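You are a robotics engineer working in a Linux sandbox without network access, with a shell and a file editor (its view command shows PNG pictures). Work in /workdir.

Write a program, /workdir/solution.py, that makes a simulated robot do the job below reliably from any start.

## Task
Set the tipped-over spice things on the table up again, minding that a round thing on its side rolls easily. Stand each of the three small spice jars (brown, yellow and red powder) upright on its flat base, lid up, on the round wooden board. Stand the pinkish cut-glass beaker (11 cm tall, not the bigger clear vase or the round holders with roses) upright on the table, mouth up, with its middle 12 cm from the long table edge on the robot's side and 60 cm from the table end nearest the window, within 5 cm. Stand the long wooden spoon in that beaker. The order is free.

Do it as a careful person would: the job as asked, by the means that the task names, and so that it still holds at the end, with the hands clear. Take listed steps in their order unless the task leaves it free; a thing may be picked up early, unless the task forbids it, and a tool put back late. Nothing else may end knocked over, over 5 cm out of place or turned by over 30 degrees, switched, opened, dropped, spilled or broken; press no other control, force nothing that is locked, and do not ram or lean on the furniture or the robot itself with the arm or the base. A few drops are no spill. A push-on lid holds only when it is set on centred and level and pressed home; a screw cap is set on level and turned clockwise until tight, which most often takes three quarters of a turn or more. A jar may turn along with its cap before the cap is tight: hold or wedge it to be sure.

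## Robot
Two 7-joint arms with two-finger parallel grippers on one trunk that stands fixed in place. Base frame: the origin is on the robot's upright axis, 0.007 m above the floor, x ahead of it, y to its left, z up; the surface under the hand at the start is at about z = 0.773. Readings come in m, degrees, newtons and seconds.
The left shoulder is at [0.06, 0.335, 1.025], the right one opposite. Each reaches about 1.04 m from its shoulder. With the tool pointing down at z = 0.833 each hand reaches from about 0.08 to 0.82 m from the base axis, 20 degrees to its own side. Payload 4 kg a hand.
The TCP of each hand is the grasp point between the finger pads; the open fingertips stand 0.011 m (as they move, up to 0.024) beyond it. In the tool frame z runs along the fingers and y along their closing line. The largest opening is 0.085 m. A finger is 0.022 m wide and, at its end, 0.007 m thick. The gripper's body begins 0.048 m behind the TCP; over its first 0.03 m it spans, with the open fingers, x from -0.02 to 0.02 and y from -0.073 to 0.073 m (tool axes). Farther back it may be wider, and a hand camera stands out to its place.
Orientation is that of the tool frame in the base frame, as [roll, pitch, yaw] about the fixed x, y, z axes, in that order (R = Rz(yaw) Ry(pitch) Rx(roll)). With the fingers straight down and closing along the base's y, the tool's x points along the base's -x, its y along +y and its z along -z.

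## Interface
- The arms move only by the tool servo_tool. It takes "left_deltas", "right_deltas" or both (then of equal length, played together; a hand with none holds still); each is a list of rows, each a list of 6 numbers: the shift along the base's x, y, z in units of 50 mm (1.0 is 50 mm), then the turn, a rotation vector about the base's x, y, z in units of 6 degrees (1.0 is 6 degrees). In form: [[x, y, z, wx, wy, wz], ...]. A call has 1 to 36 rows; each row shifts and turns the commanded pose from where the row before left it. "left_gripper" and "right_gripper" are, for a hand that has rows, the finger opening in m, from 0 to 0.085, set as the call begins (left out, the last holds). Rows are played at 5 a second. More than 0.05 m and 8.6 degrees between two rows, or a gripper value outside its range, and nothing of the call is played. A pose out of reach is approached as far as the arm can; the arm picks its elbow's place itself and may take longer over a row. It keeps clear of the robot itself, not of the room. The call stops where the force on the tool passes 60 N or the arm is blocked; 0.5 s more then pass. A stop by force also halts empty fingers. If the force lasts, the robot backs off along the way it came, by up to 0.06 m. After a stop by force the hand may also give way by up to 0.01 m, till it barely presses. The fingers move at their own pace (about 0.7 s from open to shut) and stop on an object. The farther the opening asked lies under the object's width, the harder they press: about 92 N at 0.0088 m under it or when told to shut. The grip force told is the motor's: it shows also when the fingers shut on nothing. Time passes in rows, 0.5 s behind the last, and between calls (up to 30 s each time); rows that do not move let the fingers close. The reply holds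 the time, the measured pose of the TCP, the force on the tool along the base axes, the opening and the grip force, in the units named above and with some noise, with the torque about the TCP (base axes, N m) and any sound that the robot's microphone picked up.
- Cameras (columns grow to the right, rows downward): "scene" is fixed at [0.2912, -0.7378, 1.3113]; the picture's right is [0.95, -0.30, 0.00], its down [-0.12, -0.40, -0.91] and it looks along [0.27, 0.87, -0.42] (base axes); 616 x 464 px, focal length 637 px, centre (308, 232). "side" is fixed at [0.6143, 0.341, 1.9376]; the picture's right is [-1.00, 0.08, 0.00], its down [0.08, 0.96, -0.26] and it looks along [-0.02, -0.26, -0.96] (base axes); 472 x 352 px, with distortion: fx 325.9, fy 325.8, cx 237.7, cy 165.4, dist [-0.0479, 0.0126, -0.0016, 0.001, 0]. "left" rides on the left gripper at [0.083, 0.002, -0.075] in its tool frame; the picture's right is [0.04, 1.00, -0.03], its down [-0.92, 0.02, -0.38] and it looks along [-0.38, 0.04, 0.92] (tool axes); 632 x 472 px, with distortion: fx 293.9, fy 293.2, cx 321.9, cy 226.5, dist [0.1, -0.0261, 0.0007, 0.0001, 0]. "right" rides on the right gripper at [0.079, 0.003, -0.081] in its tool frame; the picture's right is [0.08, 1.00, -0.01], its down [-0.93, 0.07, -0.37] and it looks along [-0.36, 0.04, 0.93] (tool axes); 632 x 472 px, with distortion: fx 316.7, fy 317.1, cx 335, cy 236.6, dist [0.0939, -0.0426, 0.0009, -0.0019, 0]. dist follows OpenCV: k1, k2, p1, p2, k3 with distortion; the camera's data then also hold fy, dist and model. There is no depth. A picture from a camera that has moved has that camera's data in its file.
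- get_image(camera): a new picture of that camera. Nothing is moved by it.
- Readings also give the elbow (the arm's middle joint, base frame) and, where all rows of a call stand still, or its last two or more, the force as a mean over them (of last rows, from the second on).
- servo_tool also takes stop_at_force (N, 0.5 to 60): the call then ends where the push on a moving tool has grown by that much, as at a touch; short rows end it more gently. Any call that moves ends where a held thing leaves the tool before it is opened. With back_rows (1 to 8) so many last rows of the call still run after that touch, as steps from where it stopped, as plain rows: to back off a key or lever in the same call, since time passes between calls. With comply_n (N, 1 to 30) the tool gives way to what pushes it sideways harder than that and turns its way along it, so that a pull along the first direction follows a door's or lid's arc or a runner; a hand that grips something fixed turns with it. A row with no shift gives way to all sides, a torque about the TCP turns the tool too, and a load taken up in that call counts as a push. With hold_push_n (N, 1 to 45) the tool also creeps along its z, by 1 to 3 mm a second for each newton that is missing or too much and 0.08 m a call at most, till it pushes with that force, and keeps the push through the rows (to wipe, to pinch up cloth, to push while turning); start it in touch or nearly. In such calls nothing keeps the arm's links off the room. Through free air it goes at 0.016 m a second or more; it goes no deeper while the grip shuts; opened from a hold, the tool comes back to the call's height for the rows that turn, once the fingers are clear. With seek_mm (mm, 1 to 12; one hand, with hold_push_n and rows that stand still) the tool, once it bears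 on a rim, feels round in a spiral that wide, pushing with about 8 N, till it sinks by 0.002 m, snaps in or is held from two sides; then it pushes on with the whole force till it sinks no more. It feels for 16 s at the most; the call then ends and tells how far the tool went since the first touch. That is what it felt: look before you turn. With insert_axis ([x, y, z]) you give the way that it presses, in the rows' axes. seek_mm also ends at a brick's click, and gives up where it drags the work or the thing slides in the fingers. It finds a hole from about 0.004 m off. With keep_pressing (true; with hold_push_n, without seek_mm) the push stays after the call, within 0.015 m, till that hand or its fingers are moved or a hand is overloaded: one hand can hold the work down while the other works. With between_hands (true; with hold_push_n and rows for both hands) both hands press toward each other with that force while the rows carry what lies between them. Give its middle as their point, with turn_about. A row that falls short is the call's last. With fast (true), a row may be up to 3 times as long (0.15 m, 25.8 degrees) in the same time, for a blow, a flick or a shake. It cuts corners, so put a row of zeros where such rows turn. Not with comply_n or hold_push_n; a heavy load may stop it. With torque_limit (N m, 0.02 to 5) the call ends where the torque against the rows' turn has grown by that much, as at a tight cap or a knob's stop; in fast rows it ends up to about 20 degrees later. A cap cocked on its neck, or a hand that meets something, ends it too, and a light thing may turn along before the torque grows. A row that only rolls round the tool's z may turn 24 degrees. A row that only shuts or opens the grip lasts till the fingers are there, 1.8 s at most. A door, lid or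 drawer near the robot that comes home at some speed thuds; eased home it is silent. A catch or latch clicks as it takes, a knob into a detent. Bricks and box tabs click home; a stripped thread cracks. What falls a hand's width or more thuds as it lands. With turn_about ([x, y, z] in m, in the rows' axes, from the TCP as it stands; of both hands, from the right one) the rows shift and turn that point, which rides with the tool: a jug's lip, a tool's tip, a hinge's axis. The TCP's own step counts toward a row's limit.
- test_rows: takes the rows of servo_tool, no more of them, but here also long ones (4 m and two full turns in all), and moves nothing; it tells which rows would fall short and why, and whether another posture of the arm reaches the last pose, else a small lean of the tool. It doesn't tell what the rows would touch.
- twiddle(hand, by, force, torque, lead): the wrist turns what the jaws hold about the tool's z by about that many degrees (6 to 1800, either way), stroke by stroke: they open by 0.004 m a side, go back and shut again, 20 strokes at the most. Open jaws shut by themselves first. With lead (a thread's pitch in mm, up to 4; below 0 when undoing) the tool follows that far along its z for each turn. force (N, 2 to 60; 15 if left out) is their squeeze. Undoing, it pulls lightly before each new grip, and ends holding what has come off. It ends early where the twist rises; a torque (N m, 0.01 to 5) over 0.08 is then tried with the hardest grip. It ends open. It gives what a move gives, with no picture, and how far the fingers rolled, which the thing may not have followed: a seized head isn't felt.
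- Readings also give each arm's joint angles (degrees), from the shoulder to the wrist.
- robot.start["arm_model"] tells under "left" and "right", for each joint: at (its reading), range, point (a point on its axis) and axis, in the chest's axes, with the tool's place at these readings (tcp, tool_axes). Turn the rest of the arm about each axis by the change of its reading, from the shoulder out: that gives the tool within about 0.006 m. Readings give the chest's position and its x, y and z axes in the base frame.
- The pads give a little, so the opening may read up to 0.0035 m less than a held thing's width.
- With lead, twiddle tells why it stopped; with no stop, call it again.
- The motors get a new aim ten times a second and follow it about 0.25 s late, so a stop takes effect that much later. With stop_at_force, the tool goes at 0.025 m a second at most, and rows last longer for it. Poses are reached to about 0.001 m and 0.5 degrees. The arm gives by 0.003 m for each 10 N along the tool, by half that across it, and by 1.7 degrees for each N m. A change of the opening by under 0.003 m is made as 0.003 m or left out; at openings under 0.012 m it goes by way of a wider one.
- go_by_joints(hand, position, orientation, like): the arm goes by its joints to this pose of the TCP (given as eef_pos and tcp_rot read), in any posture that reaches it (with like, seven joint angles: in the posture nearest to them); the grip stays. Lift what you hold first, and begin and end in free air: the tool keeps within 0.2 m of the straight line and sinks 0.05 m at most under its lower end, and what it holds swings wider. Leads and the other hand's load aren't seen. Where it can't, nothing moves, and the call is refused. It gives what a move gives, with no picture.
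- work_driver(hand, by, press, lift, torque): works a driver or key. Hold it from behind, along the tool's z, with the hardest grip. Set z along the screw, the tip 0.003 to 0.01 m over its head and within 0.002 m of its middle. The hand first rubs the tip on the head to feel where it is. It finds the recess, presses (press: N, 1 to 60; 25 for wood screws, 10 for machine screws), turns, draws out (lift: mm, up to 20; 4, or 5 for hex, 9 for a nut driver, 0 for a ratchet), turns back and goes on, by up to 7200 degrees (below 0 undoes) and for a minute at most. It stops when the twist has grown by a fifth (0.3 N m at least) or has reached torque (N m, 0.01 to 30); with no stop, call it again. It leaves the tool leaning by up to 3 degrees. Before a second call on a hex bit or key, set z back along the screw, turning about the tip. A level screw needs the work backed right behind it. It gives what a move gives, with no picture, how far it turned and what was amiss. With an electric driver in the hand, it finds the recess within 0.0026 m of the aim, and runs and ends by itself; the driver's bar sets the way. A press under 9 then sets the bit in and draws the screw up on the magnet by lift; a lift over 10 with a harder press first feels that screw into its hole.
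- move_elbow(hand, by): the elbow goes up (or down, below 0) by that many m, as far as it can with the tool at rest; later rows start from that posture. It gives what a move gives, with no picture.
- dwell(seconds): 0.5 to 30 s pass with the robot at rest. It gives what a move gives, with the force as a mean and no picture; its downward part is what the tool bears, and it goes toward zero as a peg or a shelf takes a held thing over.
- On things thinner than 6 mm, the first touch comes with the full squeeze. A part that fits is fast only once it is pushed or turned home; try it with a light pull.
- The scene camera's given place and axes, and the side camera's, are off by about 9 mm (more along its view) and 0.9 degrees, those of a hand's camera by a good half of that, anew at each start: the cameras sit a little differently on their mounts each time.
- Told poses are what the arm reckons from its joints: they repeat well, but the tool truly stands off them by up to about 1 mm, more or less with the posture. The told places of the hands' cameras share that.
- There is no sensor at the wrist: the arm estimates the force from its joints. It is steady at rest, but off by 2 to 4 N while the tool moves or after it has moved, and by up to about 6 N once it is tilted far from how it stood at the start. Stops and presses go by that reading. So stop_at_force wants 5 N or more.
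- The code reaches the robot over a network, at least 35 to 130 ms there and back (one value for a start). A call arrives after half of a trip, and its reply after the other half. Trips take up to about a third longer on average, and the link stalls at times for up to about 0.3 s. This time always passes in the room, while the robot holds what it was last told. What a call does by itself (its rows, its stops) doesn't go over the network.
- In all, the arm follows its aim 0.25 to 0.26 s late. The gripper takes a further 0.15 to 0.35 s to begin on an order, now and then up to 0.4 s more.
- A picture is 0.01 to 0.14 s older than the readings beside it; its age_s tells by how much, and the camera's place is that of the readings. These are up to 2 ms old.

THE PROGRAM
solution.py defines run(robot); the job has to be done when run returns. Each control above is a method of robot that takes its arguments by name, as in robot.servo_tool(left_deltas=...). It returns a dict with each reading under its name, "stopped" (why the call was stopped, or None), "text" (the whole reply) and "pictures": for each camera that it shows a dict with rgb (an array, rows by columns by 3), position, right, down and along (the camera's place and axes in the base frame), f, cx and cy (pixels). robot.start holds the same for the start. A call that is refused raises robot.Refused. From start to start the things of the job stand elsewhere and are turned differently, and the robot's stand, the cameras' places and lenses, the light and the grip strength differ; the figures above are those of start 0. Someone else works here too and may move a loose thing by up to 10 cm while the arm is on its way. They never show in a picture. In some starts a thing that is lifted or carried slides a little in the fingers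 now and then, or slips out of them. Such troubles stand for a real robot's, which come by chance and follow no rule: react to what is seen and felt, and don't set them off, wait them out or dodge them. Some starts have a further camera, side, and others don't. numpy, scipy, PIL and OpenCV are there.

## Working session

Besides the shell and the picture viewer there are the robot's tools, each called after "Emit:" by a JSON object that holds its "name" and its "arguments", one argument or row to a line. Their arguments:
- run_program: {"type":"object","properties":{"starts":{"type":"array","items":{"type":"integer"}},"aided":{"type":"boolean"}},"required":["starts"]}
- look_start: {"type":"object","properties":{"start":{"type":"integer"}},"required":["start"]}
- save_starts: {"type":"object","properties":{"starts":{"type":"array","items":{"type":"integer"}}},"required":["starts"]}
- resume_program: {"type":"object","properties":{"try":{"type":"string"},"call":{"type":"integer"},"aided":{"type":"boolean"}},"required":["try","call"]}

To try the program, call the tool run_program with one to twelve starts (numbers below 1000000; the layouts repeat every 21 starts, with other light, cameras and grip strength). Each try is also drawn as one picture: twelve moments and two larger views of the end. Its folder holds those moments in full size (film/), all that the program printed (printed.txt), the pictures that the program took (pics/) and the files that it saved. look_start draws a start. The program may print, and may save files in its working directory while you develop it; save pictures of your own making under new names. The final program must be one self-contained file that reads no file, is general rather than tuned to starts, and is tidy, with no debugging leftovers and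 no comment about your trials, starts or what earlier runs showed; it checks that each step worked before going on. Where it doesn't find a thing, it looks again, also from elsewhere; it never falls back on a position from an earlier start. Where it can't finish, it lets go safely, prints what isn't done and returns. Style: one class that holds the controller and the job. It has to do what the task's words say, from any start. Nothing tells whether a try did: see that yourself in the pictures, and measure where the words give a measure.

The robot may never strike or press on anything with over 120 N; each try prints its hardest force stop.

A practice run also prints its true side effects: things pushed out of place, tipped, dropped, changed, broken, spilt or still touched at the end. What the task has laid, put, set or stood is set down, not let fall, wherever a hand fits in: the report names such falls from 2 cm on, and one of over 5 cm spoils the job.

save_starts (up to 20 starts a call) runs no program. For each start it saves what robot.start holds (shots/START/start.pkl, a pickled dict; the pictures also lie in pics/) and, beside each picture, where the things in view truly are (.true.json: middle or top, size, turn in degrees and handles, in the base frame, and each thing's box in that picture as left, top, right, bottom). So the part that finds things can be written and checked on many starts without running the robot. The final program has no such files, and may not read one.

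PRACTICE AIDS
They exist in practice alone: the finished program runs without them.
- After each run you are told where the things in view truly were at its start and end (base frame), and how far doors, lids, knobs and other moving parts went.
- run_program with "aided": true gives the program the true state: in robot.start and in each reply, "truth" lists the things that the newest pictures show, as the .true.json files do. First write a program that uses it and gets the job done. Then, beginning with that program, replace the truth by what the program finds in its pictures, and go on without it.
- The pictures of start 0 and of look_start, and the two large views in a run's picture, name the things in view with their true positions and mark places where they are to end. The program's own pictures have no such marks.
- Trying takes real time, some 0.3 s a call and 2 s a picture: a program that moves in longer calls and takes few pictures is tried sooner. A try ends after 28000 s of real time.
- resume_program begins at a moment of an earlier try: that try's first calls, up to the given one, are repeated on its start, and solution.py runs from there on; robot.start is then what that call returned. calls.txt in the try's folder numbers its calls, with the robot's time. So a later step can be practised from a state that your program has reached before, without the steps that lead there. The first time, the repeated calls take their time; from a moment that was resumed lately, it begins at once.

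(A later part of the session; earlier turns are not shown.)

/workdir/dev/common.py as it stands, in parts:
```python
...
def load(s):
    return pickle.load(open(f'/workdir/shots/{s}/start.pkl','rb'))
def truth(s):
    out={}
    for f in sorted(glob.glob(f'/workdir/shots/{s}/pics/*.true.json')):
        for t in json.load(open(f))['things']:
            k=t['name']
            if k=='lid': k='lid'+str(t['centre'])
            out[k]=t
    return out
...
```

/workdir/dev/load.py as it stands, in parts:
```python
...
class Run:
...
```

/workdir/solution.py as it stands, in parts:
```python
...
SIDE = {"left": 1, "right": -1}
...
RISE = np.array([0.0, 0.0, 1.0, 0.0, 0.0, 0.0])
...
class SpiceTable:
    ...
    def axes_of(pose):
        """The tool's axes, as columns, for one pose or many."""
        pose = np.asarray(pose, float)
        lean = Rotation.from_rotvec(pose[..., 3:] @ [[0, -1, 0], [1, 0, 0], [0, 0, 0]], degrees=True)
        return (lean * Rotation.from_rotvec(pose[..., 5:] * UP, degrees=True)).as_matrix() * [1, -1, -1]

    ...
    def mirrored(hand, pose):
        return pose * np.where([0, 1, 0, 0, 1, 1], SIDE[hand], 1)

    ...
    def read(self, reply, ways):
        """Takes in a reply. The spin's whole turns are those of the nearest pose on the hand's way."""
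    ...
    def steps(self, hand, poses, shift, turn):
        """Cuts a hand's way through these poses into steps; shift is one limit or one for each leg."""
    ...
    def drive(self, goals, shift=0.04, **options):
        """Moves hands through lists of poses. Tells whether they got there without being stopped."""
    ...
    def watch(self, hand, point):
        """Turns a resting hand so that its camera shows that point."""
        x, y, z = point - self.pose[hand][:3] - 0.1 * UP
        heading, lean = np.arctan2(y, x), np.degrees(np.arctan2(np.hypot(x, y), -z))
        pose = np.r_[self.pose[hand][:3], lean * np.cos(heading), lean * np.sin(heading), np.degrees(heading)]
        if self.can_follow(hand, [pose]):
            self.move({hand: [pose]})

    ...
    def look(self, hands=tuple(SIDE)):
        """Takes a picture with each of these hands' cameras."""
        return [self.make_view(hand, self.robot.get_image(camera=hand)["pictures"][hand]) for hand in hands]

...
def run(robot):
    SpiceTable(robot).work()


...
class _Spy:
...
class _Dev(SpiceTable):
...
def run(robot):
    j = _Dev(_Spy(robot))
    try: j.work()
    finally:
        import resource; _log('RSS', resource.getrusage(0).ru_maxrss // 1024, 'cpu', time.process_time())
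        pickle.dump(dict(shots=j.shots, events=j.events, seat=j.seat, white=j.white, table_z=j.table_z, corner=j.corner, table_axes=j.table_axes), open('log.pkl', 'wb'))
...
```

```bash
cd /workdir && tail -60 solution.py; ls runs | tail -30; cat dev/debug.py; cat dev/load.py
```

```text
class _Dev(SpiceTable):
    shots = []; events = []; scores = []
    def err(s, t):
        mid = t.at + t.axes[:, 2] * t.size * {'jar': 0.0515, 'beaker': 0.0555, 'spoon': 0.148}.get(t.kind, 0.05)
        c = [(np.linalg.norm(mid - v['centre']), k, np.int32(1000 * (mid - v['centre']))) for k, v in s.robot.truth.items() if t.kind in k or t.kind == 'cup']
        return f"{t.kind} {mid} ax{t.axes[:, 2].round(2)} sz{t.size:.2f} sc{t.score:.2f}" + (' ~%s %s' % min(c, key=lambda x: x[0])[1:] if c else '')
    def make_view(s, hand, picture):
        v = super().make_view(hand, picture); v.no = len(s.shots)
        s.shots.append(dict(hand=hand, pose=s.pose[hand].copy(), width=s.reading[hand + '_gripper_width'], call=s.robot.n, truth=dict(s.robot.truth),
                            pic={k: x for k, x in picture.items() if k != 'rgb'}))
        return v
    def understand(s, views):
        s.events.append(('survey', [v.no for v in views]))
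        super().understand(views)
        _log('SURVEY', views[0].no, 'table', s.table_z, 'place', s.beaker_place(), 'board', s.scene.board.at, s.scene.board.size, s.scene.board.score)
        for t in s.scene.things: _log('    ', s.err(t))
    def choose(s, *a):
        p = super().choose(*a)
        _log('PLAN', p.thing.kind, p.hand, round(p.cost, 1), p.grasp.opening, p.take, p.put)
        return p
    def refit(s, thing, views, pivot):
        s.events.append(('refit', [v.no for v in views], thing))
        try: f = super().refit(thing, views, pivot)
        except RuntimeError:
            _log('REFIT failed', views[0].no, s.err(s.lastfit), 'was', s.err(thing)); raise
        _log('REFIT', views[0].no, s.err(f), 'moved', np.int32(1000 * (f.at - thing.at))); return f
    def fit(s, *a, **k):
        s.lastfit = super().fit(*a, **k); s.scores = s.scores[-1:] + [s.lastfit.score]; return s.lastfit
    def in_hand(s, plan, views, *a):
        f = super().in_hand(plan, views, *a)
        s.events.append(('inhand', [v.no for v in views], s.changed(plan, relief=None)))
        def held(p):
            ax = s.axes_of(s.pose[p.hand]) @ p.grasp.axes.T
            return s.err(s.changed(p.thing, at=s.pose[p.hand][:3] - ax @ p.grasp.at, axes=ax)).split('~')[-1]
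        ang = np.degrees(Rotation.from_matrix(f.grasp.axes @ plan.grasp.axes.T).magnitude())
        _log('INHAND', views[0].no, 'sc%.2f/%.2f' % tuple(s.scores[-2:]), 'slide', np.int32(1000 * (f.grasp.at - plan.grasp.at)), 'turn %.0f' % ang, 'fit', held(f), 'assumed', held(plan)[-14:]); return f
def run(robot):
    j = _Dev(_Spy(robot))
    try: j.work()
    finally:
        import resource; _log('RSS', resource.getrusage(0).ru_maxrss // 1024, 'cpu', time.process_time())
        pickle.dump(dict(shots=j.shots, events=j.events, seat=j.seat, white=j.white, table_z=j.table_z, corner=j.corner, table_axes=j.table_axes), open('log.pkl', 'wb'))
W=np.array([[0.5059, 0.4377, 0.8291, 7.886, 1.3457, 9.6838], [0.5079, 0.4184, 0.8493, 7.886, 1.3457, 9.6838], [0.5099, 0.3991, 0.8938, 8.5197, -0.1091, 12.3104], [0.512, 0.3798, 0.9197, 9.5758, -2.5338, 16.688], [0.514, 0.3605, 0.9619, 10.6319, -4.9584, 21.0657], [0.516, 0.3412, 0.9635, 11.688, -7.3831, 25.4433], [0.518, 0.3219, 0.9635, 12.7441, -9.8077, 29.8209], [0.52, 0.3026, 0.9652, 13.8002, -12.2324, 34.1985], [0.522, 0.2833, 0.9682, 14.8563, -14.6571, 38.5762], [0.524, 0.264, 0.9705, 15.9125, -17.0817, 42.9538], [0.5261, 0.2447, 0.9708, 16.9686, -19.5064, 47.3314], [0.5281, 0.2254, 0.9708, 18.0247, -21.9311, 51.709], [0.5301, 0.2061, 0.9708, 19.0808, -24.3557, 56.0867], [0.5321, 0.1868, 0.9708, 20.1369, -26.7804, 60.4643], [0.5341, 0.1675, 0.9708, 21.193, -29.205, 64.8419], [0.5361, 0.1482, 0.9708, 22.2491, -31.6297, 69.2195], [0.5381, 0.1289, 0.9708, 23.3052, -34.0544, 73.5972], [0.5401, 0.1097, 0.9708, 24.3613, -36.479, 77.9748], [0.5422, 0.0904, 0.9708, 25.4174, -38.9037, 82.3524], [0.5442, 0.0711, 0.9708, 26.4736, -41.3283, 86.73], [0.5462, 0.0518, 0.9708, 27.5297, -43.753, 91.1077], [0.5482, 0.0325, 0.9708, 28.5858, -46.1777,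 95.4853], [0.5502, 0.0132, 0.9708, 29.6419, -48.6023, 99.8629], [0.5522, -0.0061, 0.9708, 30.698, -51.027, 104.2405], [0.5542, -0.0254, 1.0134, 31.7541, -53.4516, 108.6182], [0.5563, -0.0447, 1.0812, 32.8102, -55.8763, 112.9958], [0.5583, -0.064, 1.0886, 33.8663, -58.301, 117.3734], [0.5603, -0.0833, 1.0886, 34.5, -59.7558, 120.0], [0.5623, -0.1026, 1.0886, 34.5, -59.7558, 120.0]])
G=np.array([-0.16868215065094427, 0.0, -0.0441025588137596])

def run(robot):
    j = _Dev(_Spy(robot)); start = robot.start; hand='left'
    j.read(start, {h: j.mirrored(h, np.array([[0, 0, 0, 0, 0, 0.]])) for h in SIDE})
    def tell():
        r=robot.get_image(camera='left'); t=[t for t in r['truth'] if t['name']=='wooden spoon']
        p=j.pose[hand]
        if t: t=t[0]; print(r['t'],p[:3],np.int32(1000*(t['centre']-p[:3])@j.axes_of(p)),{k:v for k,v in t.items() if k in('tilt','yaw','turned')},r['left_gripper_width'],r['left_grasp_force'],np.round(r['left_wrist_force']))
    tell()
    way = j.steps(hand, W, 0.01, 8)
    feet = way[:, :3] - j.axes_of(way) @ G
    legs = np.cumsum(np.linalg.norm(np.diff(feet, axis=0), axis=1)) // 0.022
    ends = np.r_[np.flatnonzero(np.diff(legs)) + 1, len(way) - 1]
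    for first, last in list(zip(np.r_[0, ends] + 1, ends))[:24]:
        j.drive({hand: way[first:last + 1]}); tell()

011_start900018
012_start900009
013_start900018
014_start900009
015_start900009
016_start100
016_start101
016_start102
016_start103
016_start104
016_start105
016_start106
016_start107
016_start108
016_start109
016_start110
016_start111
018_start103
018_start106
018_start111
018_start112
018_start113
018_start114
018_start115
018_start116
018_start117
018_start118
018_start119
018_start120
019_start106


import pickle, traceback, time
np.set_printoptions(precision=3, suppress=True, linewidth=220)
def _log(*a):
    print(*[round(float(x), 4) if isinstance(x, (float, np.floating)) else x for x in a], file=open('dbg.txt', 'a'))
class _Spy:
    def __init__(s, robot):
        s.r = robot; s.start = robot.start; s.Refused = robot.Refused; s.n = 0; s.truth = {}; s.pics = 0; s.see(robot.start)
    def see(s, r):
        for t in r.get('truth') or []:
            if 'centre' in t and t['name'] != 'lid': s.truth[t['name']] = t
    def __getattr__(s, name):
        def call(**kw):
            s.n += 1
            try: r = getattr(s.r, name)(**kw)
            except Exception as e:
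                _log('  #', s.n, name, 'REFUSED', e); raise
            s.see(r)
            if name == 'get_image': s.pics += 1
            elif name == 'test_rows':
                if 'every row is in reach' not in r: _log('  #', s.n, 'test', r['text'][:260].replace('\n', ' '))
            else:
                hs = [h for h in SIDE if h + '_deltas' in kw or kw.get('hand') == h]
                odd = [(k, v) for k, v in r.items() if 'reach' in k or 'sound' in k or 'heard' in k]
                if len(hs) == 1 or r['stopped'] or odd:
                    _log('  #', s.n, name[:5], r['t'], *[f"{h[0]} n{len(kw.get(h + '_deltas', []))} {np.array(r[h + '_eef_pos'])} F{np.round(r[h + '_wrist_force'])} w{r[h + '_gripper_width']} g{r[h + '_grasp_force']} q{np.int32(r[h + '_joint angles'])} e{r[h + '_elbow'][2]:.2f}" for h in hs], r['stopped'] or '', odd or '')
            return r
        return call
class _Dev(SpiceTable):
    shots = []; events = []; scores = []
    def err(s, t):
        mid = t.at + t.axes[:, 2] * t.size * {'jar': 0.0515, 'beaker': 0.0555, 'spoon': 0.148}.get(t.kind, 0.05)
        c = [(np.linalg.norm(mid - v['centre']), k, np.int32(1000 * (mid - v['centre']))) for k, v in s.robot.truth.items() if t.kind in k or t.kind == 'cup']
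        return f"{t.kind} {mid} ax{t.axes[:, 2].round(2)} sz{t.size:.2f} sc{t.score:.2f}" + (' ~%s %s' % min(c, key=lambda x: x[0])[1:] if c else '')
    def make_view(s, hand, picture):
        v = super().make_view(hand, picture); v.no = len(s.shots)
        s.shots.append(dict(hand=hand, pose=s.pose[hand].copy(), width=s.reading[hand + '_gripper_width'], call=s.robot.n, truth=dict(s.robot.truth),
                            pic={k: x for k, x in picture.items() if k != 'rgb'}))
        return v
    def understand(s, views):
        s.events.append(('survey', [v.no for v in views]))
        super().understand(views)
        _log('SURVEY', views[0].no, 'table', s.table_z, 'place', s.beaker_place(), 'board', s.scene.board.at, s.scene.board.size, s.scene.board.score)
        for t in s.scene.things: _log('    ', s.err(t))
    def choose(s, *a):
        p = super().choose(*a)
        _log('PLAN', p.thing.kind, p.hand, round(p.cost, 1), p.grasp.opening, p.take, p.put)
        return p
    def refit(s, thing, views, pivot):
        s.events.append(('refit', [v.no for v in views], thing))
        try: f = super().refit(thing, views, pivot)
        except RuntimeError:
            _log('REFIT failed', views[0].no, s.err(s.lastfit), 'was', s.err(thing)); raise
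        _log('REFIT', views[0].no, s.err(f), 'moved', np.int32(1000 * (f.at - thing.at))); return f
    def fit(s, *a, **k):
        s.lastfit = super().fit(*a, **k); s.scores = s.scores[-1:] + [s.lastfit.score]; return s.lastfit
    def in_hand(s, plan, views, *a):
        f = super().in_hand(plan, views, *a)
        s.events.append(('inhand', [v.no for v in views], s.changed(plan, relief=None)))
        def held(p):
            ax = s.axes_of(s.pose[p.hand]) @ p.grasp.axes.T
            return s.err(s.changed(p.thing, at=s.pose[p.hand][:3] - ax @ p.grasp.at, axes=ax)).split('~')[-1]
        ang = np.degrees(Rotation.from_matrix(f.grasp.axes @ plan.grasp.axes.T).magnitude())
        _log('INHAND', views[0].no, 'sc%.2f/%.2f' % tuple(s.scores[-2:]), 'slide', np.int32(1000 * (f.grasp.at - plan.grasp.at)), 'turn %.0f' % ang, 'fit', held(f), 'assumed', held(plan)[-14:]); return f
def run(robot):
    j = _Dev(_Spy(robot))
    try: j.work()
    finally:
        import resource; _log('RSS', resource.getrusage(0).ru_maxrss // 1024, 'cpu', time.process_time())
        pickle.dump(dict(shots=j.shots, events=j.events, seat=j.seat, white=j.white, table_z=j.table_z, corner=j.corner, table_axes=j.table_axes), open('log.pkl', 'wb'))
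import sys,time; sys.path.insert(0,'/workdir/dev')
from common import *
PARTS=[p for p in sorted(glob.glob('/workdir/dev/p[0-9]_*.py'))]
exec(''.join(open(p).read() for p in PARTS))
def survey(st,run='005'):
    L=pickle.load(open(f'/workdir/runs/{run}_start{st}/log.pkl','rb')); T={}
    for l in L:
        for t in l['truth']: T[t['name']+str(t.get('centre'))]=t
    j=SpiceTable(Record(Refused=KeyError)); j.reading={h+'_gripper_width':0.085 for h in SIDE}; V=[]
    for l in L: j.pose[l['hand']]=l['pose']; V.append(j.make_view(l['hand'],l['pic']))
    j.calibrate(V); j.find_corner(j.top_view(V,0))
    return j,V,list(T.values())
np.set_printoptions(precision=3,suppress=True,linewidth=200)
class Run:
    def __init__(s,name):
        s.L=pickle.load(open(f'/workdir/runs/{name}/log.pkl','rb')); s.j=j=SpiceTable(Record(Refused=KeyError)); s.events=s.L['events']
        s.files=sorted([f for f in glob.glob(f'/workdir/runs/{name}/pics/*.png') if '/000_' not in f],key=lambda f:int(os.path.basename(f).split('_')[0]))
        for k in ('seat','white','table_z','corner','table_axes'): setattr(j,k,s.L[k])
    def view(s,n):
        l=s.L['shots'][n]; p=dict(l['pic']); p['rgb']=cv2.imdecode(p['rgb'],1) if 'rgb' in p else cv2.imread(s.files[n])[...,::-1]
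        s.j.pose[l['hand']]=l['pose']; s.j.reading={**(s.j.reading or {}),l['hand']+'_gripper_width':l['width']}
        v=s.j.make_view(l['hand'],p); v.truth=l['truth']; return v
    def views(s,ns): return [s.view(n) for n in ns]
def draw(j,v,things,sc=1):
    im=cv2.resize(v.rgb,None,fx=sc,fy=sc,interpolation=cv2.INTER_CUBIC)
    for t,c in things:
        s,n,sh=j.outline(t.kind,v,t.at[None],t.axes[None],np.array([t.size]))
        for p in (s[0]@v.lens[:2].T/s[0][:,2:])[sh[0]]:
            if abs(p).max()<3000: cv2.circle(im,tuple(int(x) for x in np.rint((p+0.5)*sc-0.5)),1,c,-1)
    return im
import json
class Raw:
    """a run of the clean build: views are rebuilt from the pictures' files"""
    def __init__(s,name):
        s.d=f'/workdir/runs/{name}/pics/'; st=pickle.load(open(f"/workdir/shots/{name.split('start')[1]}/start.pkl",'rb'))
        s.j=j=SpiceTable(Record(Refused=KeyError)); s.mount={}
        for h in SIDE:
            p=st['pictures'][h]; C=Rotation.from_matrix(np.column_stack([p[k] for k in ('right','down','along')])).as_matrix()
            T=Rotation.from_euler('xyz',st[h+'_tcp_rot'],degrees=True).as_matrix()
            s.mount[h]=(C.T@(np.array(st[h+'_eef_pos'])-p['position']),C.T@T)
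        s.files={int(os.path.basename(f).split('_')[0]):f for f in glob.glob(s.d+'*.png') if '/000_' not in f}; s.nos=sorted(s.files)
        V=s.views(s.nos[:12]); j.calibrate(V); j.find_corner(j.top_view(V,0))
    def view(s,n,w=0.085):
        f=s.files[n]; h=f.split('_')[-1][:-4]; p=json.load(open(f[:-3]+'json')); p['rgb']=cv2.imread(f)[...,::-1]
        C=Rotation.from_matrix(np.column_stack([p[k] for k in ('right','down','along')])).as_matrix()
        s.j.pose[h]=s.j.pose_of(p['position']+C@s.mount[h][0],C@s.mount[h][1]); s.j.reading={h+'_gripper_width':w}
        return s.j.make_view(h,p)
    def views(s,ns): return [s.view(n) for n in ns]
    def survey(s,before):
        k=s.nos.index(before); s.j.understand(s.views(s.nos[k-10:k])); return s.j.scene
```

```bash
cd /workdir && sed -n 305,420p runs/018_start106/calls.txt | cut -c1-220; cat runs/018_start106/printed.txt; cat dev/t26.py dev/t27.py dev/t28.py
```

```text
305 551.6 s servo_tool
306 551.7 s get_image
307 551.9 s get_image
308 554.2 s servo_tool
309 554.4 s get_image
310 554.5 s get_image
311 557.6 s servo_tool
312 557.8 s get_image
313 558.0 s get_image
314 559.6 s servo_tool
315 564.9 s go_by_joints
316 566.6 s servo_tool
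317 571.9 s go_by_joints
318 591.3 s test_rows
319 591.5 s test_rows
320 593.1 s servo_tool
321 598.8 s servo_tool
322 598.9 s get_image
323 601.6 s servo_tool
324 601.7 s get_image
325 604.7 s servo_tool
326 607.0 s servo_tool
327 607.2 s test_rows
328 608.6 s servo_tool
329 610.3 s servo_tool
330 611.8 s servo_tool
331 613.2 s servo_tool
332 614.9 s servo_tool
333 616.5 s servo_tool
334 618.2 s servo_tool
335 619.6 s servo_tool
336 621.5 s servo_tool
337 623.3 s servo_tool
338 624.9 s servo_tool
339 626.6 s servo_tool
340 628.0 s servo_tool
341 629.7 s servo_tool
342 631.1 s servo_tool
343 632.4 s servo_tool
344 633.9 s servo_tool
345 635.3 s servo_tool
346 636.9 s servo_tool
347 638.1 s servo_tool
348 638.3 s get_image
349 638.5 s get_image
350 638.9 s test_rows
351 640.3 s servo_tool
352 641.9 s servo_tool
353 643.8 s servo_tool
354 645.9 s servo_tool
355 647.7 s servo_tool
356 649.0 s servo_tool
357 650.2 s servo_tool
358 651.7 s servo_tool
359 652.9 s servo_tool
360 654.1 s servo_tool
361 655.3 s servo_tool
362 656.8 s servo_tool
363 658.2 s servo_tool
364 659.9 s servo_tool
365 660.0 s get_image
366 660.1 s get_image
367 661.9 s servo_tool
368 662.0 s get_image
369 662.2 s get_image
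370 663.8 s servo_tool
371 663.9 s get_image
372 664.1 s get_image
373 665.8 s servo_tool
374 666.0 s get_image
375 666.2 s get_image
376 667.8 s servo_tool
377 667.9 s get_image
378 668.1 s get_image
379 668.5 s test_rows
380 669.9 s servo_tool
381 671.4 s servo_tool
382 673.0 s servo_tool
383 674.4 s servo_tool
384 675.9 s servo_tool
385 677.5 s servo_tool
386 680.8 s servo_tool
387 682.4 s servo_tool
388 684.2 s servo_tool
389 685.9 s servo_tool
390 686.1 s get_image
391 686.2 s get_image
392 686.6 s test_rows
393 688.1 s servo_tool
394 691.4 s servo_tool
395 693.4 s servo_tool
396 695.4 s servo_tool
397 696.9 s servo_tool
398 697.0 s get_image
399 697.2 s get_image
400 697.6 s test_rows
401 699.6 s servo_tool
402 701.9 s servo_tool
403 703.7 s servo_tool
404 705.5 s servo_tool
405 707.2 s servo_tool
406 708.9 s servo_tool
407 710.3 s servo_tool
408 710.4 s get_image
409 710.6 s get_image
410 712.4 s dwell
411 712.7 s test_rows
412 714.2 s servo_tool
413 715.6 s servo_tool
414 717.1 s servo_tool
415 718.3 s servo_tool
416 719.6 s servo_tool
417 720.8 s servo_tool
418 722.0 s servo_tool
419 723.5 s servo_tool
420 724.7 s servo_tool
Looking again, since the spoon is no longer where it was.
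Looking again, since the spoon could not be set down.
Looking again, since what is left was not found or is out of reach.
Looking again, since what is left was not found or is out of reach.
Looking again, since what is left was not found or is out of reach.
Looking again, since what is left was not found or is out of reach.
Looking again, since what is left was not found or is out of reach.
Not done: standing the spoon in the beaker.
from load import *
r=Raw('018_start106'); j=r.j
S=r.survey(368); j.can_follow=lambda *a:True
for t in S.things: print(t.kind,t.at,round(t.size,2),round(t.score,2))
for h in SIDE: j.pose[h]=j.station(h,STATIONS[0])
jars,placed,_=j.take_stock(); p=j.choose(jars,placed); print(p.cost,p.grasp.at,p.take,p.put)
W=j.carrying_ways(p,p.take)[0]; print(W[::2])
im=cv2.applyColorMap(np.uint8(np.clip(j.relief[0]*1250,0,255)),cv2.COLORMAP_JET)
k=r.nos.index(368); top=j.top_view(r.views(r.nos[k-10:k]),0.11)[...,::-1]
im=cv2.addWeighted(im,.5,top,.5,0)
for w in W[::2]:
    A=j.axes_of(w)@p.grasp.axes.T; f=w[:3]-A@p.grasp.at
    a,b=[tuple(np.int32((q[:2]-MAP_ORIGIN)/CELL)[::-1]) for q in (f,f+0.3*A[:,2])]; cv2.line(im,a,b,(255,255,255),1)
cv2.imwrite('/tmp/a.png',cv2.resize(im[:340,380:860],None,fx=2,fy=2))
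q=p
for n in (395,412,415,418,422,425,438,446,457,493):
    if n==493: q=p
    V=[r.view(n+1),r.view(n,0.0115)]; s=j.in_hand(q,V)
    print(n,j.pose['left'],np.int32(1000*(s.grasp.at-p.grasp.at)),np.degrees(Rotation.from_matrix(s.grasp.axes@p.grasp.axes.T).as_rotvec()).round())
    if np.linalg.norm(s.grasp.at@s.grasp.axes-q.grasp.at@q.grasp.axes)>0.016: q=s
from load import *
r=Raw('018_start106'); j=r.j; j.can_follow=lambda *a:True
for n in (332,368):
    S=r.survey(n); print([(t.kind,t.at,round(t.score,2)) for t in S.things])
    for h in SIDE: j.pose[h]=j.station(h,STATIONS[0])
    jars,placed,_=j.take_stock(); p=j.choose(jars,placed); print(p.cost,p.grasp.at,p.take,p.put); j.doubt+=1
W=j.carrying_ways(p,p.take)[0]
pickle.dump((W,p.grasp),open("/tmp/W.pkl","wb")); sys.exit()
for w in W:
    A=j.axes_of(w)@p.grasp.axes.T; f=w[:3]-A@p.grasp.at; P=f+np.linspace(0,0.3,31)[:,None]*A[:,2]
    d=np.linalg.norm(P[:,:2]-[0.523,0.277],axis=1); k=d.argmin(); print(w,f,P[-1],'tin',d[k].round(3),P[k,2].round(3))
k=r.nos.index(368); V=r.views(r.nos[k-10:k])
t=j.fit(Record(kind='jar',at=np.array([0.81,0.001,0.804]),axes=np.eye(3),size=1.0),V,shifts=0.003*np.eye(3)); print(t.at,t.score)
for v in V: print(v.hand,[np.percentile(x,[10,50,90]) for x in j.colours(t,[v],0.09,0.099,0.015,0)])
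print(j.white)
from load import *
r=Raw('018_start106'); j=r.j; ims=[]
for n in (395,412,418,425):
    V=[r.view(n+1),r.view(n,0.0115)]; pose=j.pose['left']; T=j.axes_of(pose); best=None
    H=[]
    for sl in np.arange(-30,70,2):
        s=np.radians(sl); f=-np.array([np.cos(s),0,np.sin(s)])
        for c in ([0,1,0],[0,-1,0]):
            G=np.column_stack([np.cross(c,f),c,f])
            if G[2,0]>0: continue
            A=T@G.T
            for roll in range(0,180,20):
                B=A@Rotation.from_euler('z',roll,degrees=True).as_matrix()
                for o in np.arange(0,0.03,0.004):
                    for h in np.arange(0.14,0.24,0.005): H.append((pose[:3]-A@[o,0,h],B,(sl,roll,o,h)))
    at=np.array([h[0] for h in H]); ax=np.array([h[1] for h in H]); sc=sum(j.support('spoon',[v],at,ax,1.02,'soft') for v in V); k=sc.argmax()
    t=Record(kind='spoon',at=at[k],axes=ax[k],size=1.02); print(n,np.array(H[k][2]),sc[k],t.at)
    ims.append(np.vstack([draw(j,v,[(t,(0,255,0))])[:300,150:500] for v in V]))
cv2.imwrite('/tmp/a.png',np.hstack(ims)[...,::-1])
```

```bash
cd /workdir && python - <<'E'
s=open('solution.py').read()
s=s.replace("print(r['t'],p[:3]","print(j.reading['t'],p[:3]").replace("r['left_gripper_width'],r['left_grasp_force'],np.round(r['left_wrist_force'])","j.reading['left_gripper_width'],j.reading['left_grasp_force'],np.round(j.reading['left_wrist_force'])")
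s=s.replace("{k:v for k,v in t.items() if k in('tilt','yaw','turned')}","{k:v for k,v in t.items() if k not in('name','box','size','centre','boxes')}")
s=s.replace("np.int32(1000*(t['centre']-p[:3])@j.axes_of(p))","np.int32(1000*(np.array(t['centre'])-p[:3])@j.axes_of(p))")
open('solution.py','w').write(s)
E
```

```text
(no output)
```

Emit:
{"name": "resume_program", "arguments": {
  "try": "018_start106",
  "call": 327,
  "aided": true
}}

```text
start 106: the program ran to its end; ended at 647 s after 49 calls; force stops 0; side effects: wooden spoon is still touched; picture: runs/020_start106/film.png
truly, at the start (base frame, m): cumin jar middle [0.565, 0.051, 0.802], turned -71.0 degrees; round wooden board middle [0.877, 0.102, 0.793], turned -85.0 degrees; turmeric jar middle [0.668, -0.093, 0.802], turned -44.0 degrees; paprika jar middle [0.706, 0.177, 0.832], turned 96.0 degrees; cut glass beaker middle [0.715, -0.192, 0.835], turned -82.0 degrees; table front strip top [0.549, 0.059, 0.781], turned -85.0 degrees; wooden spoon middle [0.494, 0.451, 0.788], turned 10.0 degrees; lid middle [0.523, 0.277, 0.888], turned 65.0 degrees; masala tin middle [0.523, 0.277, 0.837], turned 65.0 degrees; lid middle [0.523, 0.037, 0.802], turned -71.0 degrees; lid middle [0.706, 0.177, 0.877], turned 96.0 degrees
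truly, at the end (base frame, m): cumin jar middle [0.775, 0.093, 0.855], turned -1.0 degrees; round wooden board middle [0.877, 0.102, 0.793], turned -85.0 degrees; turmeric jar middle [0.81, 0.001, 0.855], turned 86.0 degrees; paprika jar middle [0.81, 0.171, 0.855], turned 125.0 degrees; cut glass beaker middle [0.554, -0.088, 0.835], turned -21.0 degrees; table front strip top [0.549, 0.059, 0.781], turned -85.0 degrees; wooden spoon middle [0.571, -0.004, 0.939], turned -29.0 degrees; lid middle [0.775, 0.093, 0.899], turned -1.0 degrees; lid middle [0.523, 0.277, 0.888], turned 65.0 degrees; lid middle [0.81, 0.001, 0.899], turned 86.0 degrees; masala tin middle [0.523, 0.277, 0.837], turned 65.0 degrees; lid middle [0.81, 0.171, 0.899], turned 125.0 degrees; glass mixing bowl middle [0.904, 0.088, 0.848], turned -85.0 degrees; flowered plate middle [0.853, -0.175, 0.792], turned -57.0 degrees; openwork place mat middle [0.898, 0.106, 0.781], turned -85.0 degrees; saucer of chana dal middle [0.729, 0.392, 0.792], turned -116.0 degrees
truly, parts that move: kitchen scale tare button slides from 0 (shut) to 2 (open) mm: -0 at the start, -0 to -0 on the way, -0 at the end
483, 0.334, 0.944]]} 0.0115 56.4 [ 2. -0.  0.]
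623.0 [0.519 0.313 0.964] [19  0 20] {'yaw': 30.0, 'tilt': 17, 'foot_top_z': [0.927, 0.966], 'handles': [[0.49, 0.289, 0.947]]} 0.0115 56.6 [ 3. -0. -1.]
625.0 [0.524 0.274 0.97 ] [19  0 20] {'yaw': 38.0, 'tilt': 24, 'foot_top_z': [0.92, 0.982], 'handles': [[0.498, 0.245, 0.956]]} 0.0115 57.3 [1. 0. 1.]
626.9 [0.525 0.245 0.971] [ 8  0 46] {'yaw': 13.0, 'tilt': 51, 'foot_top_z': [0.807, 1.05], 'handles': [[0.508, 0.227, 0.974]]} 0.012 56.6 [ 2. -1. -0.]
628.4 [0.528 0.226 0.971] [ 7  0 46] {'yaw': 12.0, 'tilt': 53, 'foot_top_z': [0.806, 1.053], 'handles': [[0.512, 0.207, 0.975]]} 0.012 56.1 [ 2. -0.  1.]
630.0 [0.53  0.206 0.971] [ 8  0 46] {'yaw': 10.0, 'tilt': 55, 'foot_top_z': [0.803, 1.057], 'handles': [[0.514, 0.187, 0.977]]} 0.012 56.9 [ 3. -1.  0.]
631.7 [0.532 0.187 0.971] [ 8  0 46] {'yaw': 10.0, 'tilt': 58, 'foot_top_z': [0.8, 1.061], 'handles': [[0.518, 0.168, 0.978]]} 0.012 56.6 [ 4. -1. -1.]
633.3 [0.534 0.168 0.971] [ 8  0 46] {'yaw': 7.0, 'tilt': 61, 'foot_top_z': [0.798, 1.064], 'handles': [[0.522, 0.148, 0.979]]} 0.012 56.9 [ 4. -1. -1.]
634.9 [0.536 0.147 0.971] [ 8  0 46] {'yaw': 5.0, 'tilt': 64, 'foot_top_z': [0.796, 1.068], 'handles': [[0.524, 0.128, 0.981]]} 0.012 56.9 [ 2.  1. -1.]
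636.5 [0.538 0.129 0.971] [ 8  0 46] {'yaw': 1.0, 'tilt': 68, 'foot_top_z': [0.795, 1.072], 'handles': [[0.528, 0.11, 0.983]]} 0.012 56.9 [ 2. -1.  1.]
638.1 [0.54 0.11 0.97] [ 8  0 46] {'yaw': -2.0, 'tilt': 72, 'foot_top_z': [0.793, 1.073], 'handles': [[0.531, 0.09, 0.984]]} 0.012 57.0 [ 2. -0.  1.]
639.5 [0.542 0.1   0.971] [ 8  1 45] {'yaw': -5.0, 'tilt': 75, 'foot_top_z': [0.794, 1.076], 'handles': [[0.533, 0.081, 0.986]]} 0.0115 57.1 [ 4. -0.  1.]
641.2 [0.543 0.081 0.971] [ 8  1 46] {'yaw': -10.0, 'tilt': 80, 'foot_top_z': [0.793, 1.078], 'handles': [[0.536, 0.063, 0.987]]} 0.0115 56.0 [3. 1. 1.]
642.6 [0.544 0.072 0.971] [ 8  1 46] {'yaw': -12.0, 'tilt': 81, 'foot_top_z': [0.793, 1.078], 'handles': [[0.538, 0.054, 0.987]]} 0.0115 56.4 [ 1. -0.  3.]
644.2 [0.546 0.052 0.971] [ 7  0 46] {'yaw': -20.0, 'tilt': 88, 'foot_top_z': [0.794, 1.079], 'handles': [[0.541, 0.035, 0.989]]} 0.0115 56.7 [ 3.  0. -1.]
645.6 [0.547 0.042 0.971] [ 9  0 45] {'yaw': -22.0, 'tilt': 90, 'foot_top_z': [0.794, 1.08], 'handles': [[0.543, 0.025, 0.99]]} 0.0115 56.5 [2. 0. 1.]
647.2 [0.549 0.023 0.971] [ 8  1 46] {'yaw': -29.0, 'tilt': 95, 'foot_top_z': [0.796, 1.082], 'handles': [[0.546, 0.008, 0.991]]} 0.0115 57.1 [ 2. -1. -0.]
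```

```bash
cd /workdir/dev && python t28.py 2>&1 | tail; python - <<'E'
import cv2,glob,numpy as np
d='/workdir/runs/018_start106/pics/'
f=lambda n:cv2.imread(glob.glob(d+f'{n}_*.png')[0])
cv2.imwrite('/tmp/b.png',np.vstack([np.hstack([f(n),f(n+1)]) for n in (395,425)]))
E
```

```text
395 [ 20.    100.      0.028   0.155] 0.7322343487284333 [0.61  0.15  0.842]
412 [52.    60.     0.028  0.15 ] 0.5881212708135651 [ 0.626 -0.112  0.907]
418 [ 66.    100.      0.012   0.19 ] 0.48366229019198215 [ 0.647 -0.168  0.956]
425 [ 64.    100.      0.012   0.195] 0.4577872321858951 [ 0.649 -0.186  0.997]
```

View /tmp/b.png

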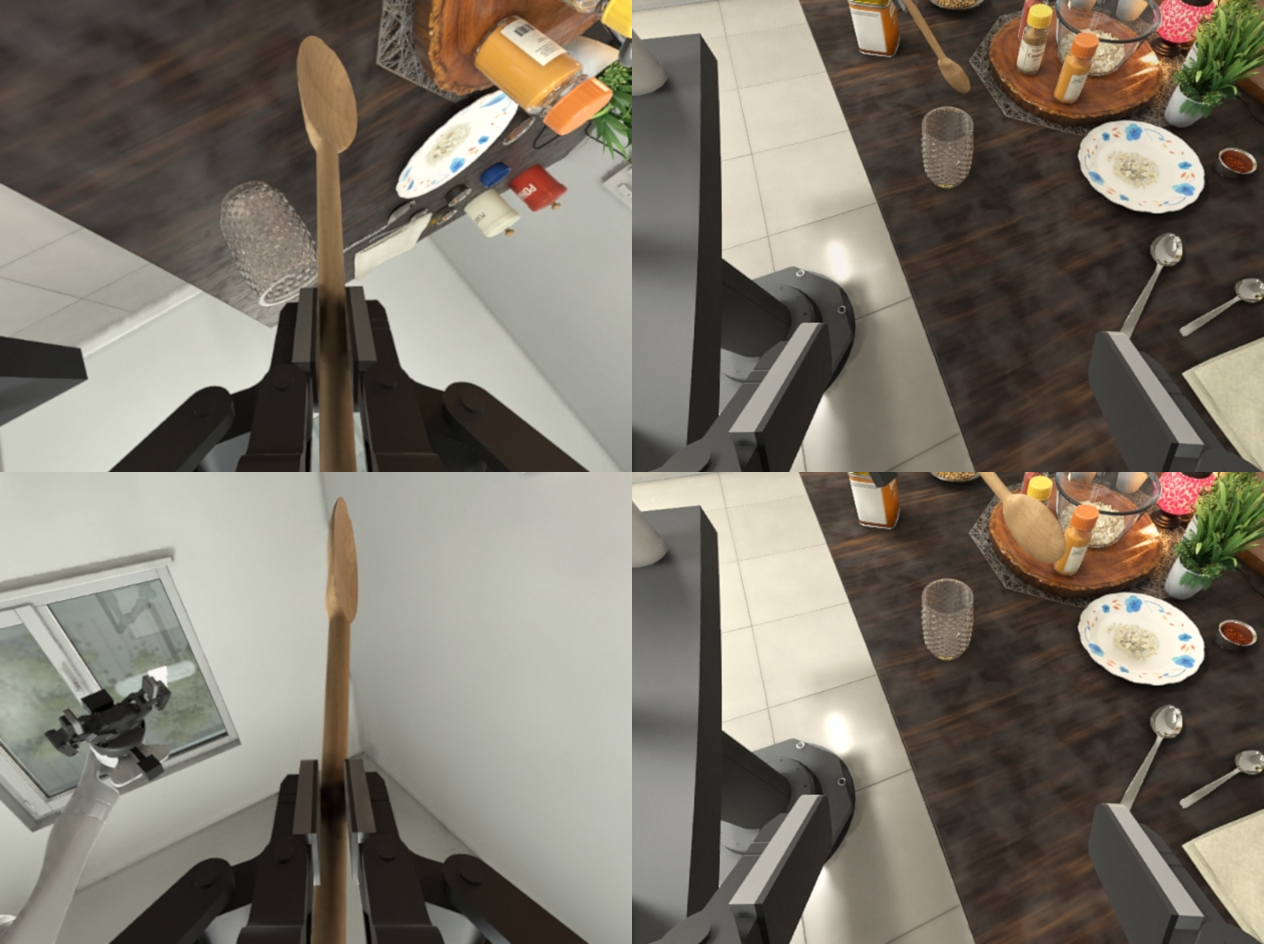

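```bash
cd /workdir/dev && cat ed.py stress.py; python -c "import scipy;print(scipy.__version__)"; nproc; python - <<'E'
import pickle,glob,collections
from types import SimpleNamespace
for f in sorted(glob.glob('/workdir/runs/*/log.pkl')):
    try: L=pickle.load(open(f,'rb'))
    except Exception as e: continue
    if not isinstance(L,dict): continue
    c=collections.Counter((e[2].thing.kind,len(e[1]),bool(L['shots'][e[1][0]]['truth'])) for e in L['events'] if e[0]=='inhand' and hasattr(e[2],'thing'))
    if c: print(f.split('/')[3],dict(c),len(glob.glob(f[:-7]+'pics/*.png')))
E
```

```text
import re
def sub(f,a,b):
    p='/workdir/dev/'+f; s=open(p).read(); assert s.count(a)==1,(f,a,s.count(a)); open(p,'w').write(s.replace(a,b))
def method(f,name,new):
    """replace a whole method (without its decorator) by new text"""
    p='/workdir/dev/'+f; s=open(p).read()
    m=re.search(r'^    def '+name+r'\(.*?(?=\n\n    (def |@|# ---)|\n\n\ndef |\n*\Z)',s,re.S|re.M); assert m,name
    open(p,'w').write(s[:m.start()]+new.strip('\n')+s[m.end():])


class _Stress(_Dev):
    """practice only: lets go of things mid-carry, lays the beaker on its side"""
    def __init__(s, robot):
        super().__init__(robot)
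        s.rng = np.random.default_rng(int(robot.start['pictures']['left']['rgb'].sum()) % 100000)
        s.drops = {'jar': 2, 'beaker': 0, 'spoon': 1}; s.legs = None; s.tip = True
    def choose(s, jars, placed):
        if s.tip and not jars and s.scene.beaker:
            s.tip = False
            def goals(t):
                lying = s.changed(t, at=t.at + 0.04 * UP, axes=s.orientations(90, 360)[0])
                return s.side_goals(lying)
            keep = s.next_plans; s.next_plans = lambda *a: s.plans(s.scene.beaker, goals)
            try:
                _log('STRESS lay beaker'); return super().choose(jars, placed)
            finally: s.next_plans = keep
        return super().choose(jars, placed)
    def carry(s, plan):
        k = plan.thing.kind; s.legs = None
        if s.drops[k] and s.rng.random() < 0.7:
            s.legs = s.rng.integers(2, 11 if k == 'jar' else 22); s.kind = k
        try: return super().carry(plan)
        finally: s.legs = None
    def holds_firmly(s, hand):
        if s.legs is not None:
            s.legs -= 1
            if s.legs == 0:
                s.drops[s.kind] -= 1; _log('STRESS drop'); s.set_fingers(hand, 0.06 if s.kind == 'jar' else 0.03)
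        return super().holds_firmly(hand)
_Dev = _Stress
1.16.1
2
006_start0 {('jar', 2, True): 3, ('beaker', 2, True): 2, ('spoon', 2, True): 1} 92
006_start15 {('jar', 2, True): 5, ('beaker', 2, True): 2, ('spoon', 2, True): 1} 96
007_start10 {('jar', 2, True): 3, ('beaker', 2, True): 1, ('spoon', 2, True): 1} 79
007_start12 {('jar', 2, True): 3, ('beaker', 2, True): 2, ('spoon', 2, True): 1} 92
007_start2 {('jar', 2, True): 3, ('beaker', 2, True): 1, ('spoon', 2, True): 1} 99
007_start3 {('jar', 2, True): 3, ('beaker', 2, True): 1, ('spoon', 2, True): 1} 79
007_start6 {('jar', 2, True): 3, ('beaker', 2, True): 1, ('spoon', 2, True): 1} 90
007_start7 {('jar', 2, True): 3, ('beaker', 2, True): 1, ('spoon', 2, True): 1} 120
007_start9 {('jar', 2, True): 3, ('beaker', 2, True): 2, ('spoon', 2, True): 1} 103
008_start1 {('jar', 2, True): 15, ('beaker', 2, True): 2, ('spoon', 2, True): 16} 156
008_start10 {('jar', 2, True): 15, ('beaker', 2, True): 1, ('spoon', 2, True): 11} 156
008_start11 {('jar', 2, True): 11, ('beaker', 2, True): 2, ('spoon', 2, True): 9} 134
008_start13 {('jar', 2, True): 16, ('beaker', 2, True): 1, ('spoon', 2, True): 10} 132
008_start14 {('jar', 2, True): 16, ('beaker', 2, True): 2, ('spoon', 2, True): 12} 150
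008_start16 {('jar', 2, True): 12, ('beaker', 2, True): 1, ('spoon', 2, True): 10} 136
008_start4 {('jar', 2, True): 13, ('beaker', 2, True): 2, ('spoon', 2, True): 9} 138
008_start5 {('jar', 2, True): 15, ('beaker', 2, True): 2, ('spoon', 2, True): 10} 144
008_start7 {('jar', 2, True): 16, ('beaker', 2, True): 1, ('spoon', 2, True): 13} 138
008_start8 {('jar', 2, True): 12, ('beaker', 2, True): 1, ('spoon', 2, True): 10} 136
009_start17 {('jar', 2, True): 18, ('beaker', 2, True): 2, ('spoon', 2, True): 10} 162
009_start18 {('jar', 2, True): 17, ('beaker', 2, True): 1, ('spoon', 2, True): 9} 144
009_start19 {('jar', 2, True): 12, ('beaker', 2, True): 1, ('spoon', 2, True): 12} 128
009_start20 {('jar', 2, True): 13, ('beaker', 2, True): 1, ('spoon', 2, True): 10} 150
009_start21 {('jar', 2, True): 14, ('beaker', 2, True): 1, ('spoon', 2, True): 9} 126
009_start23 {('jar', 2, True): 15, ('beaker', 2, True): 1, ('spoon', 2, True): 10} 142
009_start24 {('jar', 2, True): 13, ('beaker', 2, True): 2, ('spoon', 2, True): 9} 138
009_start27 {('jar', 2, True): 16, ('beaker', 2, True): 1, ('spoon', 2, True): 11} 134
009_start29 {('jar', 2, True): 15, ('beaker', 2, True): 2, ('spoon', 2, True): 10} 144
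009_start30 {('jar', 2, True): 16, ('beaker', 2, True): 2, ('spoon', 2, True): 10} 146
009_start33 {('jar', 2, True): 14, ('beaker', 2, True): 1, ('spoon', 2, True): 10} 140
009_start36 {('jar', 2, True): 15, ('beaker', 2, True): 1, ('spoon', 2, True): 10} 142
011_start900002 {('jar', 2, True): 13, ('beaker', 2, True): 10} 198
011_start900003 {('jar', 2, True): 15, ('beaker', 2, True): 9} 194
011_start900008 {('jar', 2, True): 14, ('beaker', 2, True): 2, ('spoon', 2, True): 9} 238
011_start900009 {('jar', 2, True): 12, ('beaker', 2, True): 1, ('spoon', 2, True): 13} 156
011_start900010 {('jar', 2, True): 12, ('beaker', 2, True): 13, ('spoon', 2, True): 18} 212
011_start900011 {('jar', 2, True): 14, ('beaker', 2, True): 1, ('spoon', 2, True): 9} 149
011_start900012 {('jar', 2, True): 16, ('beaker', 2, True): 84} 392
011_start900014 {('jar', 2, True): 16, ('beaker', 2, True): 8, ('spoon', 2, True): 11} 184
011_start900016 {('jar', 2, True): 14, ('beaker', 2, True): 2, ('spoon', 2, True): 12} 192
011_start900018 {('jar', 2, True): 2} 116
013_start900018 {('jar', 2, True): 17, ('beaker', 2, True): 1, ('spoon', 2, True): 10} 166
```

```bash
cd /workdir/dev && mkdir -p v2 && cp p[0-9]_*.py v2/ && python - <<'E'
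from load import *
# collect in-hand cases: (name, views, pose, plan, truth)
cases=[]
for f in sorted(glob.glob('/workdir/runs/0[01][891]_*/log.pkl')+glob.glob('/workdir/runs/013_*/log.pkl')):
    name=f.split('/')[3]
    try: r=Run(name)
    except Exception as e: continue
    ev=[e for e in r.events if e[0]=='inhand']
    if ev:
        e=ev[-1]; print(name,len(ev),list(vars(e[2])),list(vars(e[2].grasp))); print(r.L['shots'][e[1][-1]]['truth'].get('wooden spoon')); break
E
cat common.py; cat /workdir/runs/016_start106/printed.txt; ls /workdir/runs/016_start106/pics/*.png | wc -l
```

```text
008_start1 33 ['hand', 'grasp', 'take', 'put', 'relief', 'found', 'thing', 'goal', 'cost'] ['at', 'opening', 'shut', 'axes', 'cost']
{'name': 'wooden spoon', 'centre': [0.578, -0.102, 1.062], 'size': [0.296, 0.048, 0.015], 'yaw': 159.0, 'tilt': 76, 'foot_top_z': [0.917, 1.208], 'handles': [[0.592, -0.108, 1.119]]}
import pickle, json, glob, os, numpy as np, cv2
def load(s):
    return pickle.load(open(f'/workdir/shots/{s}/start.pkl','rb'))
def truth(s):
    out={}
    for f in sorted(glob.glob(f'/workdir/shots/{s}/pics/*.true.json')):
        for t in json.load(open(f))['things']:
            k=t['name']
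            if k=='lid': k='lid'+str(t['centre'])
            out[k]=t
    return out
def mont(ims,name,cols=3,sc=1,labels=None):
    out=[]
    for i,im in enumerate(ims):
        im=cv2.resize(im[:,:,::-1].copy(),(int(632*sc),int(472*sc)),interpolation=cv2.INTER_CUBIC if sc>=1 else cv2.INTER_AREA)
        if labels is not None: cv2.putText(im,str(labels[i]),(5,25),0,0.7,(0,255,0),2)
        out.append(im)
    while len(out)%cols: out.append(out[0]*0)
    cv2.imwrite(name,np.vstack([np.hstack(out[i:i+cols]) for i in range(0,len(out),cols)]))
def pic(path):
    d=json.load(open(path.replace('.png','.json')))
    d={k:(np.array(v) if isinstance(v,list) else v) for k,v in d.items()}
    d['rgb']=cv2.imread(path)[:,:,::-1].copy()
    return d
def proj(p,X):
    R=np.array([p['right'],p['down'],p['along']])
    K=np.array([[p['f'],0,p['cx']],[0,p.get('fy',p['f']),p['cy']],[0,0,1]])
    Y=(np.atleast_2d(X)-p['position'])@R.T
    return cv2.projectPoints(Y,np.zeros(3),np.zeros(3),K,np.array(p.get('dist',np.zeros(5))))[0][:,0]
Looking again, since the arm was stopped: stopped in row 4 (left hand): the held thing left the tool; the commanded pose is now the measured one.
Looking again, since the spoon is no longer where it was.
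Looking again, since the arm was stopped: stopped in row 5 (left hand): the held thing left the tool; the commanded pose is now the measured one.
Looking again, since the spoon is no longer where it was.
Looking again, since the spoon is no longer where it was.
Looking again, since the spoon is no longer where it was.
Looking again, since the spoon is no longer where it was.
Not done: standing the spoon in the beaker.
180
```

```bash
cd /workdir && python - <<'E'
s=open('solution.py').read()
i=s.rindex('def run(robot):')
s=s[:i]+'''def run(robot):
    j = _Dev(_Spy(robot)); start = robot.start; hand='left'
    j.read(start, {h: j.mirrored(h, np.array([[0, 0, 0, 0, 0, 0.]])) for h in SIDE})
    j.look([hand])
    way = j.steps(hand, W, 0.01, 8)
    feet = way[:, :3] - j.axes_of(way) @ G
    legs = np.cumsum(np.linalg.norm(np.diff(feet, axis=0), axis=1)) // 0.022
    ends = np.r_[np.flatnonzero(np.diff(legs)) + 1, len(way) - 1]
    for k, (first, last) in enumerate(zip(np.r_[0, ends] + 1, ends)):
        j.drive({hand: way[first:last + 1] + RISE * 0.008 * np.clip(k - 12, 0, 14) * (1 - (way[first:last + 1, 2:3] - 0.97).clip(0) / 0.12)})
        if k == 11: j.watch('right', np.array([0.562, -0.103, 0.96 + 0.07]))
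        if k < 11: j.look([hand])
        elif k % 2: j.look()
        p = j.pose[hand]; print(k, np.int32(1000*(np.array(j.robot.truth['wooden spoon']['centre'])-p[:3])@j.axes_of(p)), end=' ')
    pickle.dump(dict(shots=j.shots, events=j.events, seat=j.seat, white=j.white, table_z=j.table_z, corner=j.corner, table_axes=j.table_axes), open('log.pkl', 'wb'))
'''
open('solution.py','w').write(s)
E
```

```text
(no output)
```

Emit:
{"name": "resume_program", "arguments": {
  "try": "018_start106",
  "call": 327,
  "aided": true
}}

```text
start 106: the program ran to its end; ended at 669 s after 76 calls; force stops 0; side effects: wooden spoon is still touched; picture: runs/021_start106/film.png
truly, at the start (base frame, m): cumin jar middle [0.565, 0.051, 0.802], turned -71.0 degrees; round wooden board middle [0.877, 0.102, 0.793], turned -85.0 degrees; turmeric jar middle [0.668, -0.093, 0.802], turned -44.0 degrees; paprika jar middle [0.706, 0.177, 0.832], turned 96.0 degrees; cut glass beaker middle [0.715, -0.192, 0.835], turned -82.0 degrees; table front strip top [0.549, 0.059, 0.781], turned -85.0 degrees; wooden spoon middle [0.494, 0.451, 0.788], turned 10.0 degrees; lid middle [0.523, 0.277, 0.888], turned 65.0 degrees; masala tin middle [0.523, 0.277, 0.837], turned 65.0 degrees; lid middle [0.523, 0.037, 0.802], turned -71.0 degrees; lid middle [0.706, 0.177, 0.877], turned 96.0 degrees
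truly, at the end (base frame, m): cumin jar middle [0.775, 0.093, 0.855], turned -1.0 degrees; round wooden board middle [0.877, 0.102, 0.793], turned -85.0 degrees; turmeric jar middle [0.81, 0.001, 0.855], turned 86.0 degrees; paprika jar middle [0.81, 0.171, 0.855], turned 125.0 degrees; cut glass beaker middle [0.554, -0.088, 0.835], turned -21.0 degrees; table front strip top [0.549, 0.059, 0.781], turned -85.0 degrees; wooden spoon middle [0.584, -0.137, 1.065], turned -60.0 degrees; lid middle [0.81, 0.001, 0.899], turned 86.0 degrees; lid middle [0.775, 0.093, 0.899], turned -1.0 degrees; lid middle [0.81, 0.171, 0.899], turned 125.0 degrees; flowered plate middle [0.853, -0.175, 0.792], turned -57.0 degrees; lid middle [0.523, 0.277, 0.888], turned 65.0 degrees; spoon middle [0.757, -0.356, 0.789], turned 36.0 degrees
truly, parts that move: kitchen scale tare button slides from 0 (shut) to 2 (open) mm: -0 at the start, -0 to -0 on the way, -0 at the end
0 [20  0 21] 1 [19  0 20] 2 [19  0 21] 3 [19  0 21] 4 [20  0 20] 5 [20  0 20] 6 [19  0 20] 7 [19  0 20] 8 [19  0 21] 9 [20  0 20] 10 [ 8  0 47] 11 [ 7  1 47] 12 [ 7  0 47] 13 [ 8  0 48] 14 [ 8  1 47] 15 [ 7  1 48] 16 [ 7  0 47] 17 [ 8  0 47] 18 [ 8  1 47] 19 [ 8  0 47] 20 [ 7  0 47] 21 [ 7  0 47] 22 [ 7  0 47] 23 [ 7  0 47] 24 [ 7  1 47] 25 [ 7  0 47] 26 [ 8  0 47] 27 [ 7  0 47] 28 [ 8  0 48] 29 [ 8  0 47] 30 [ 8  1 47] 31 [ 7  0 47] 32 [ 7  0 47] 33 [ 8  0 47] 34 [ 8  1 47] 35 [ 7  0 47]
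```

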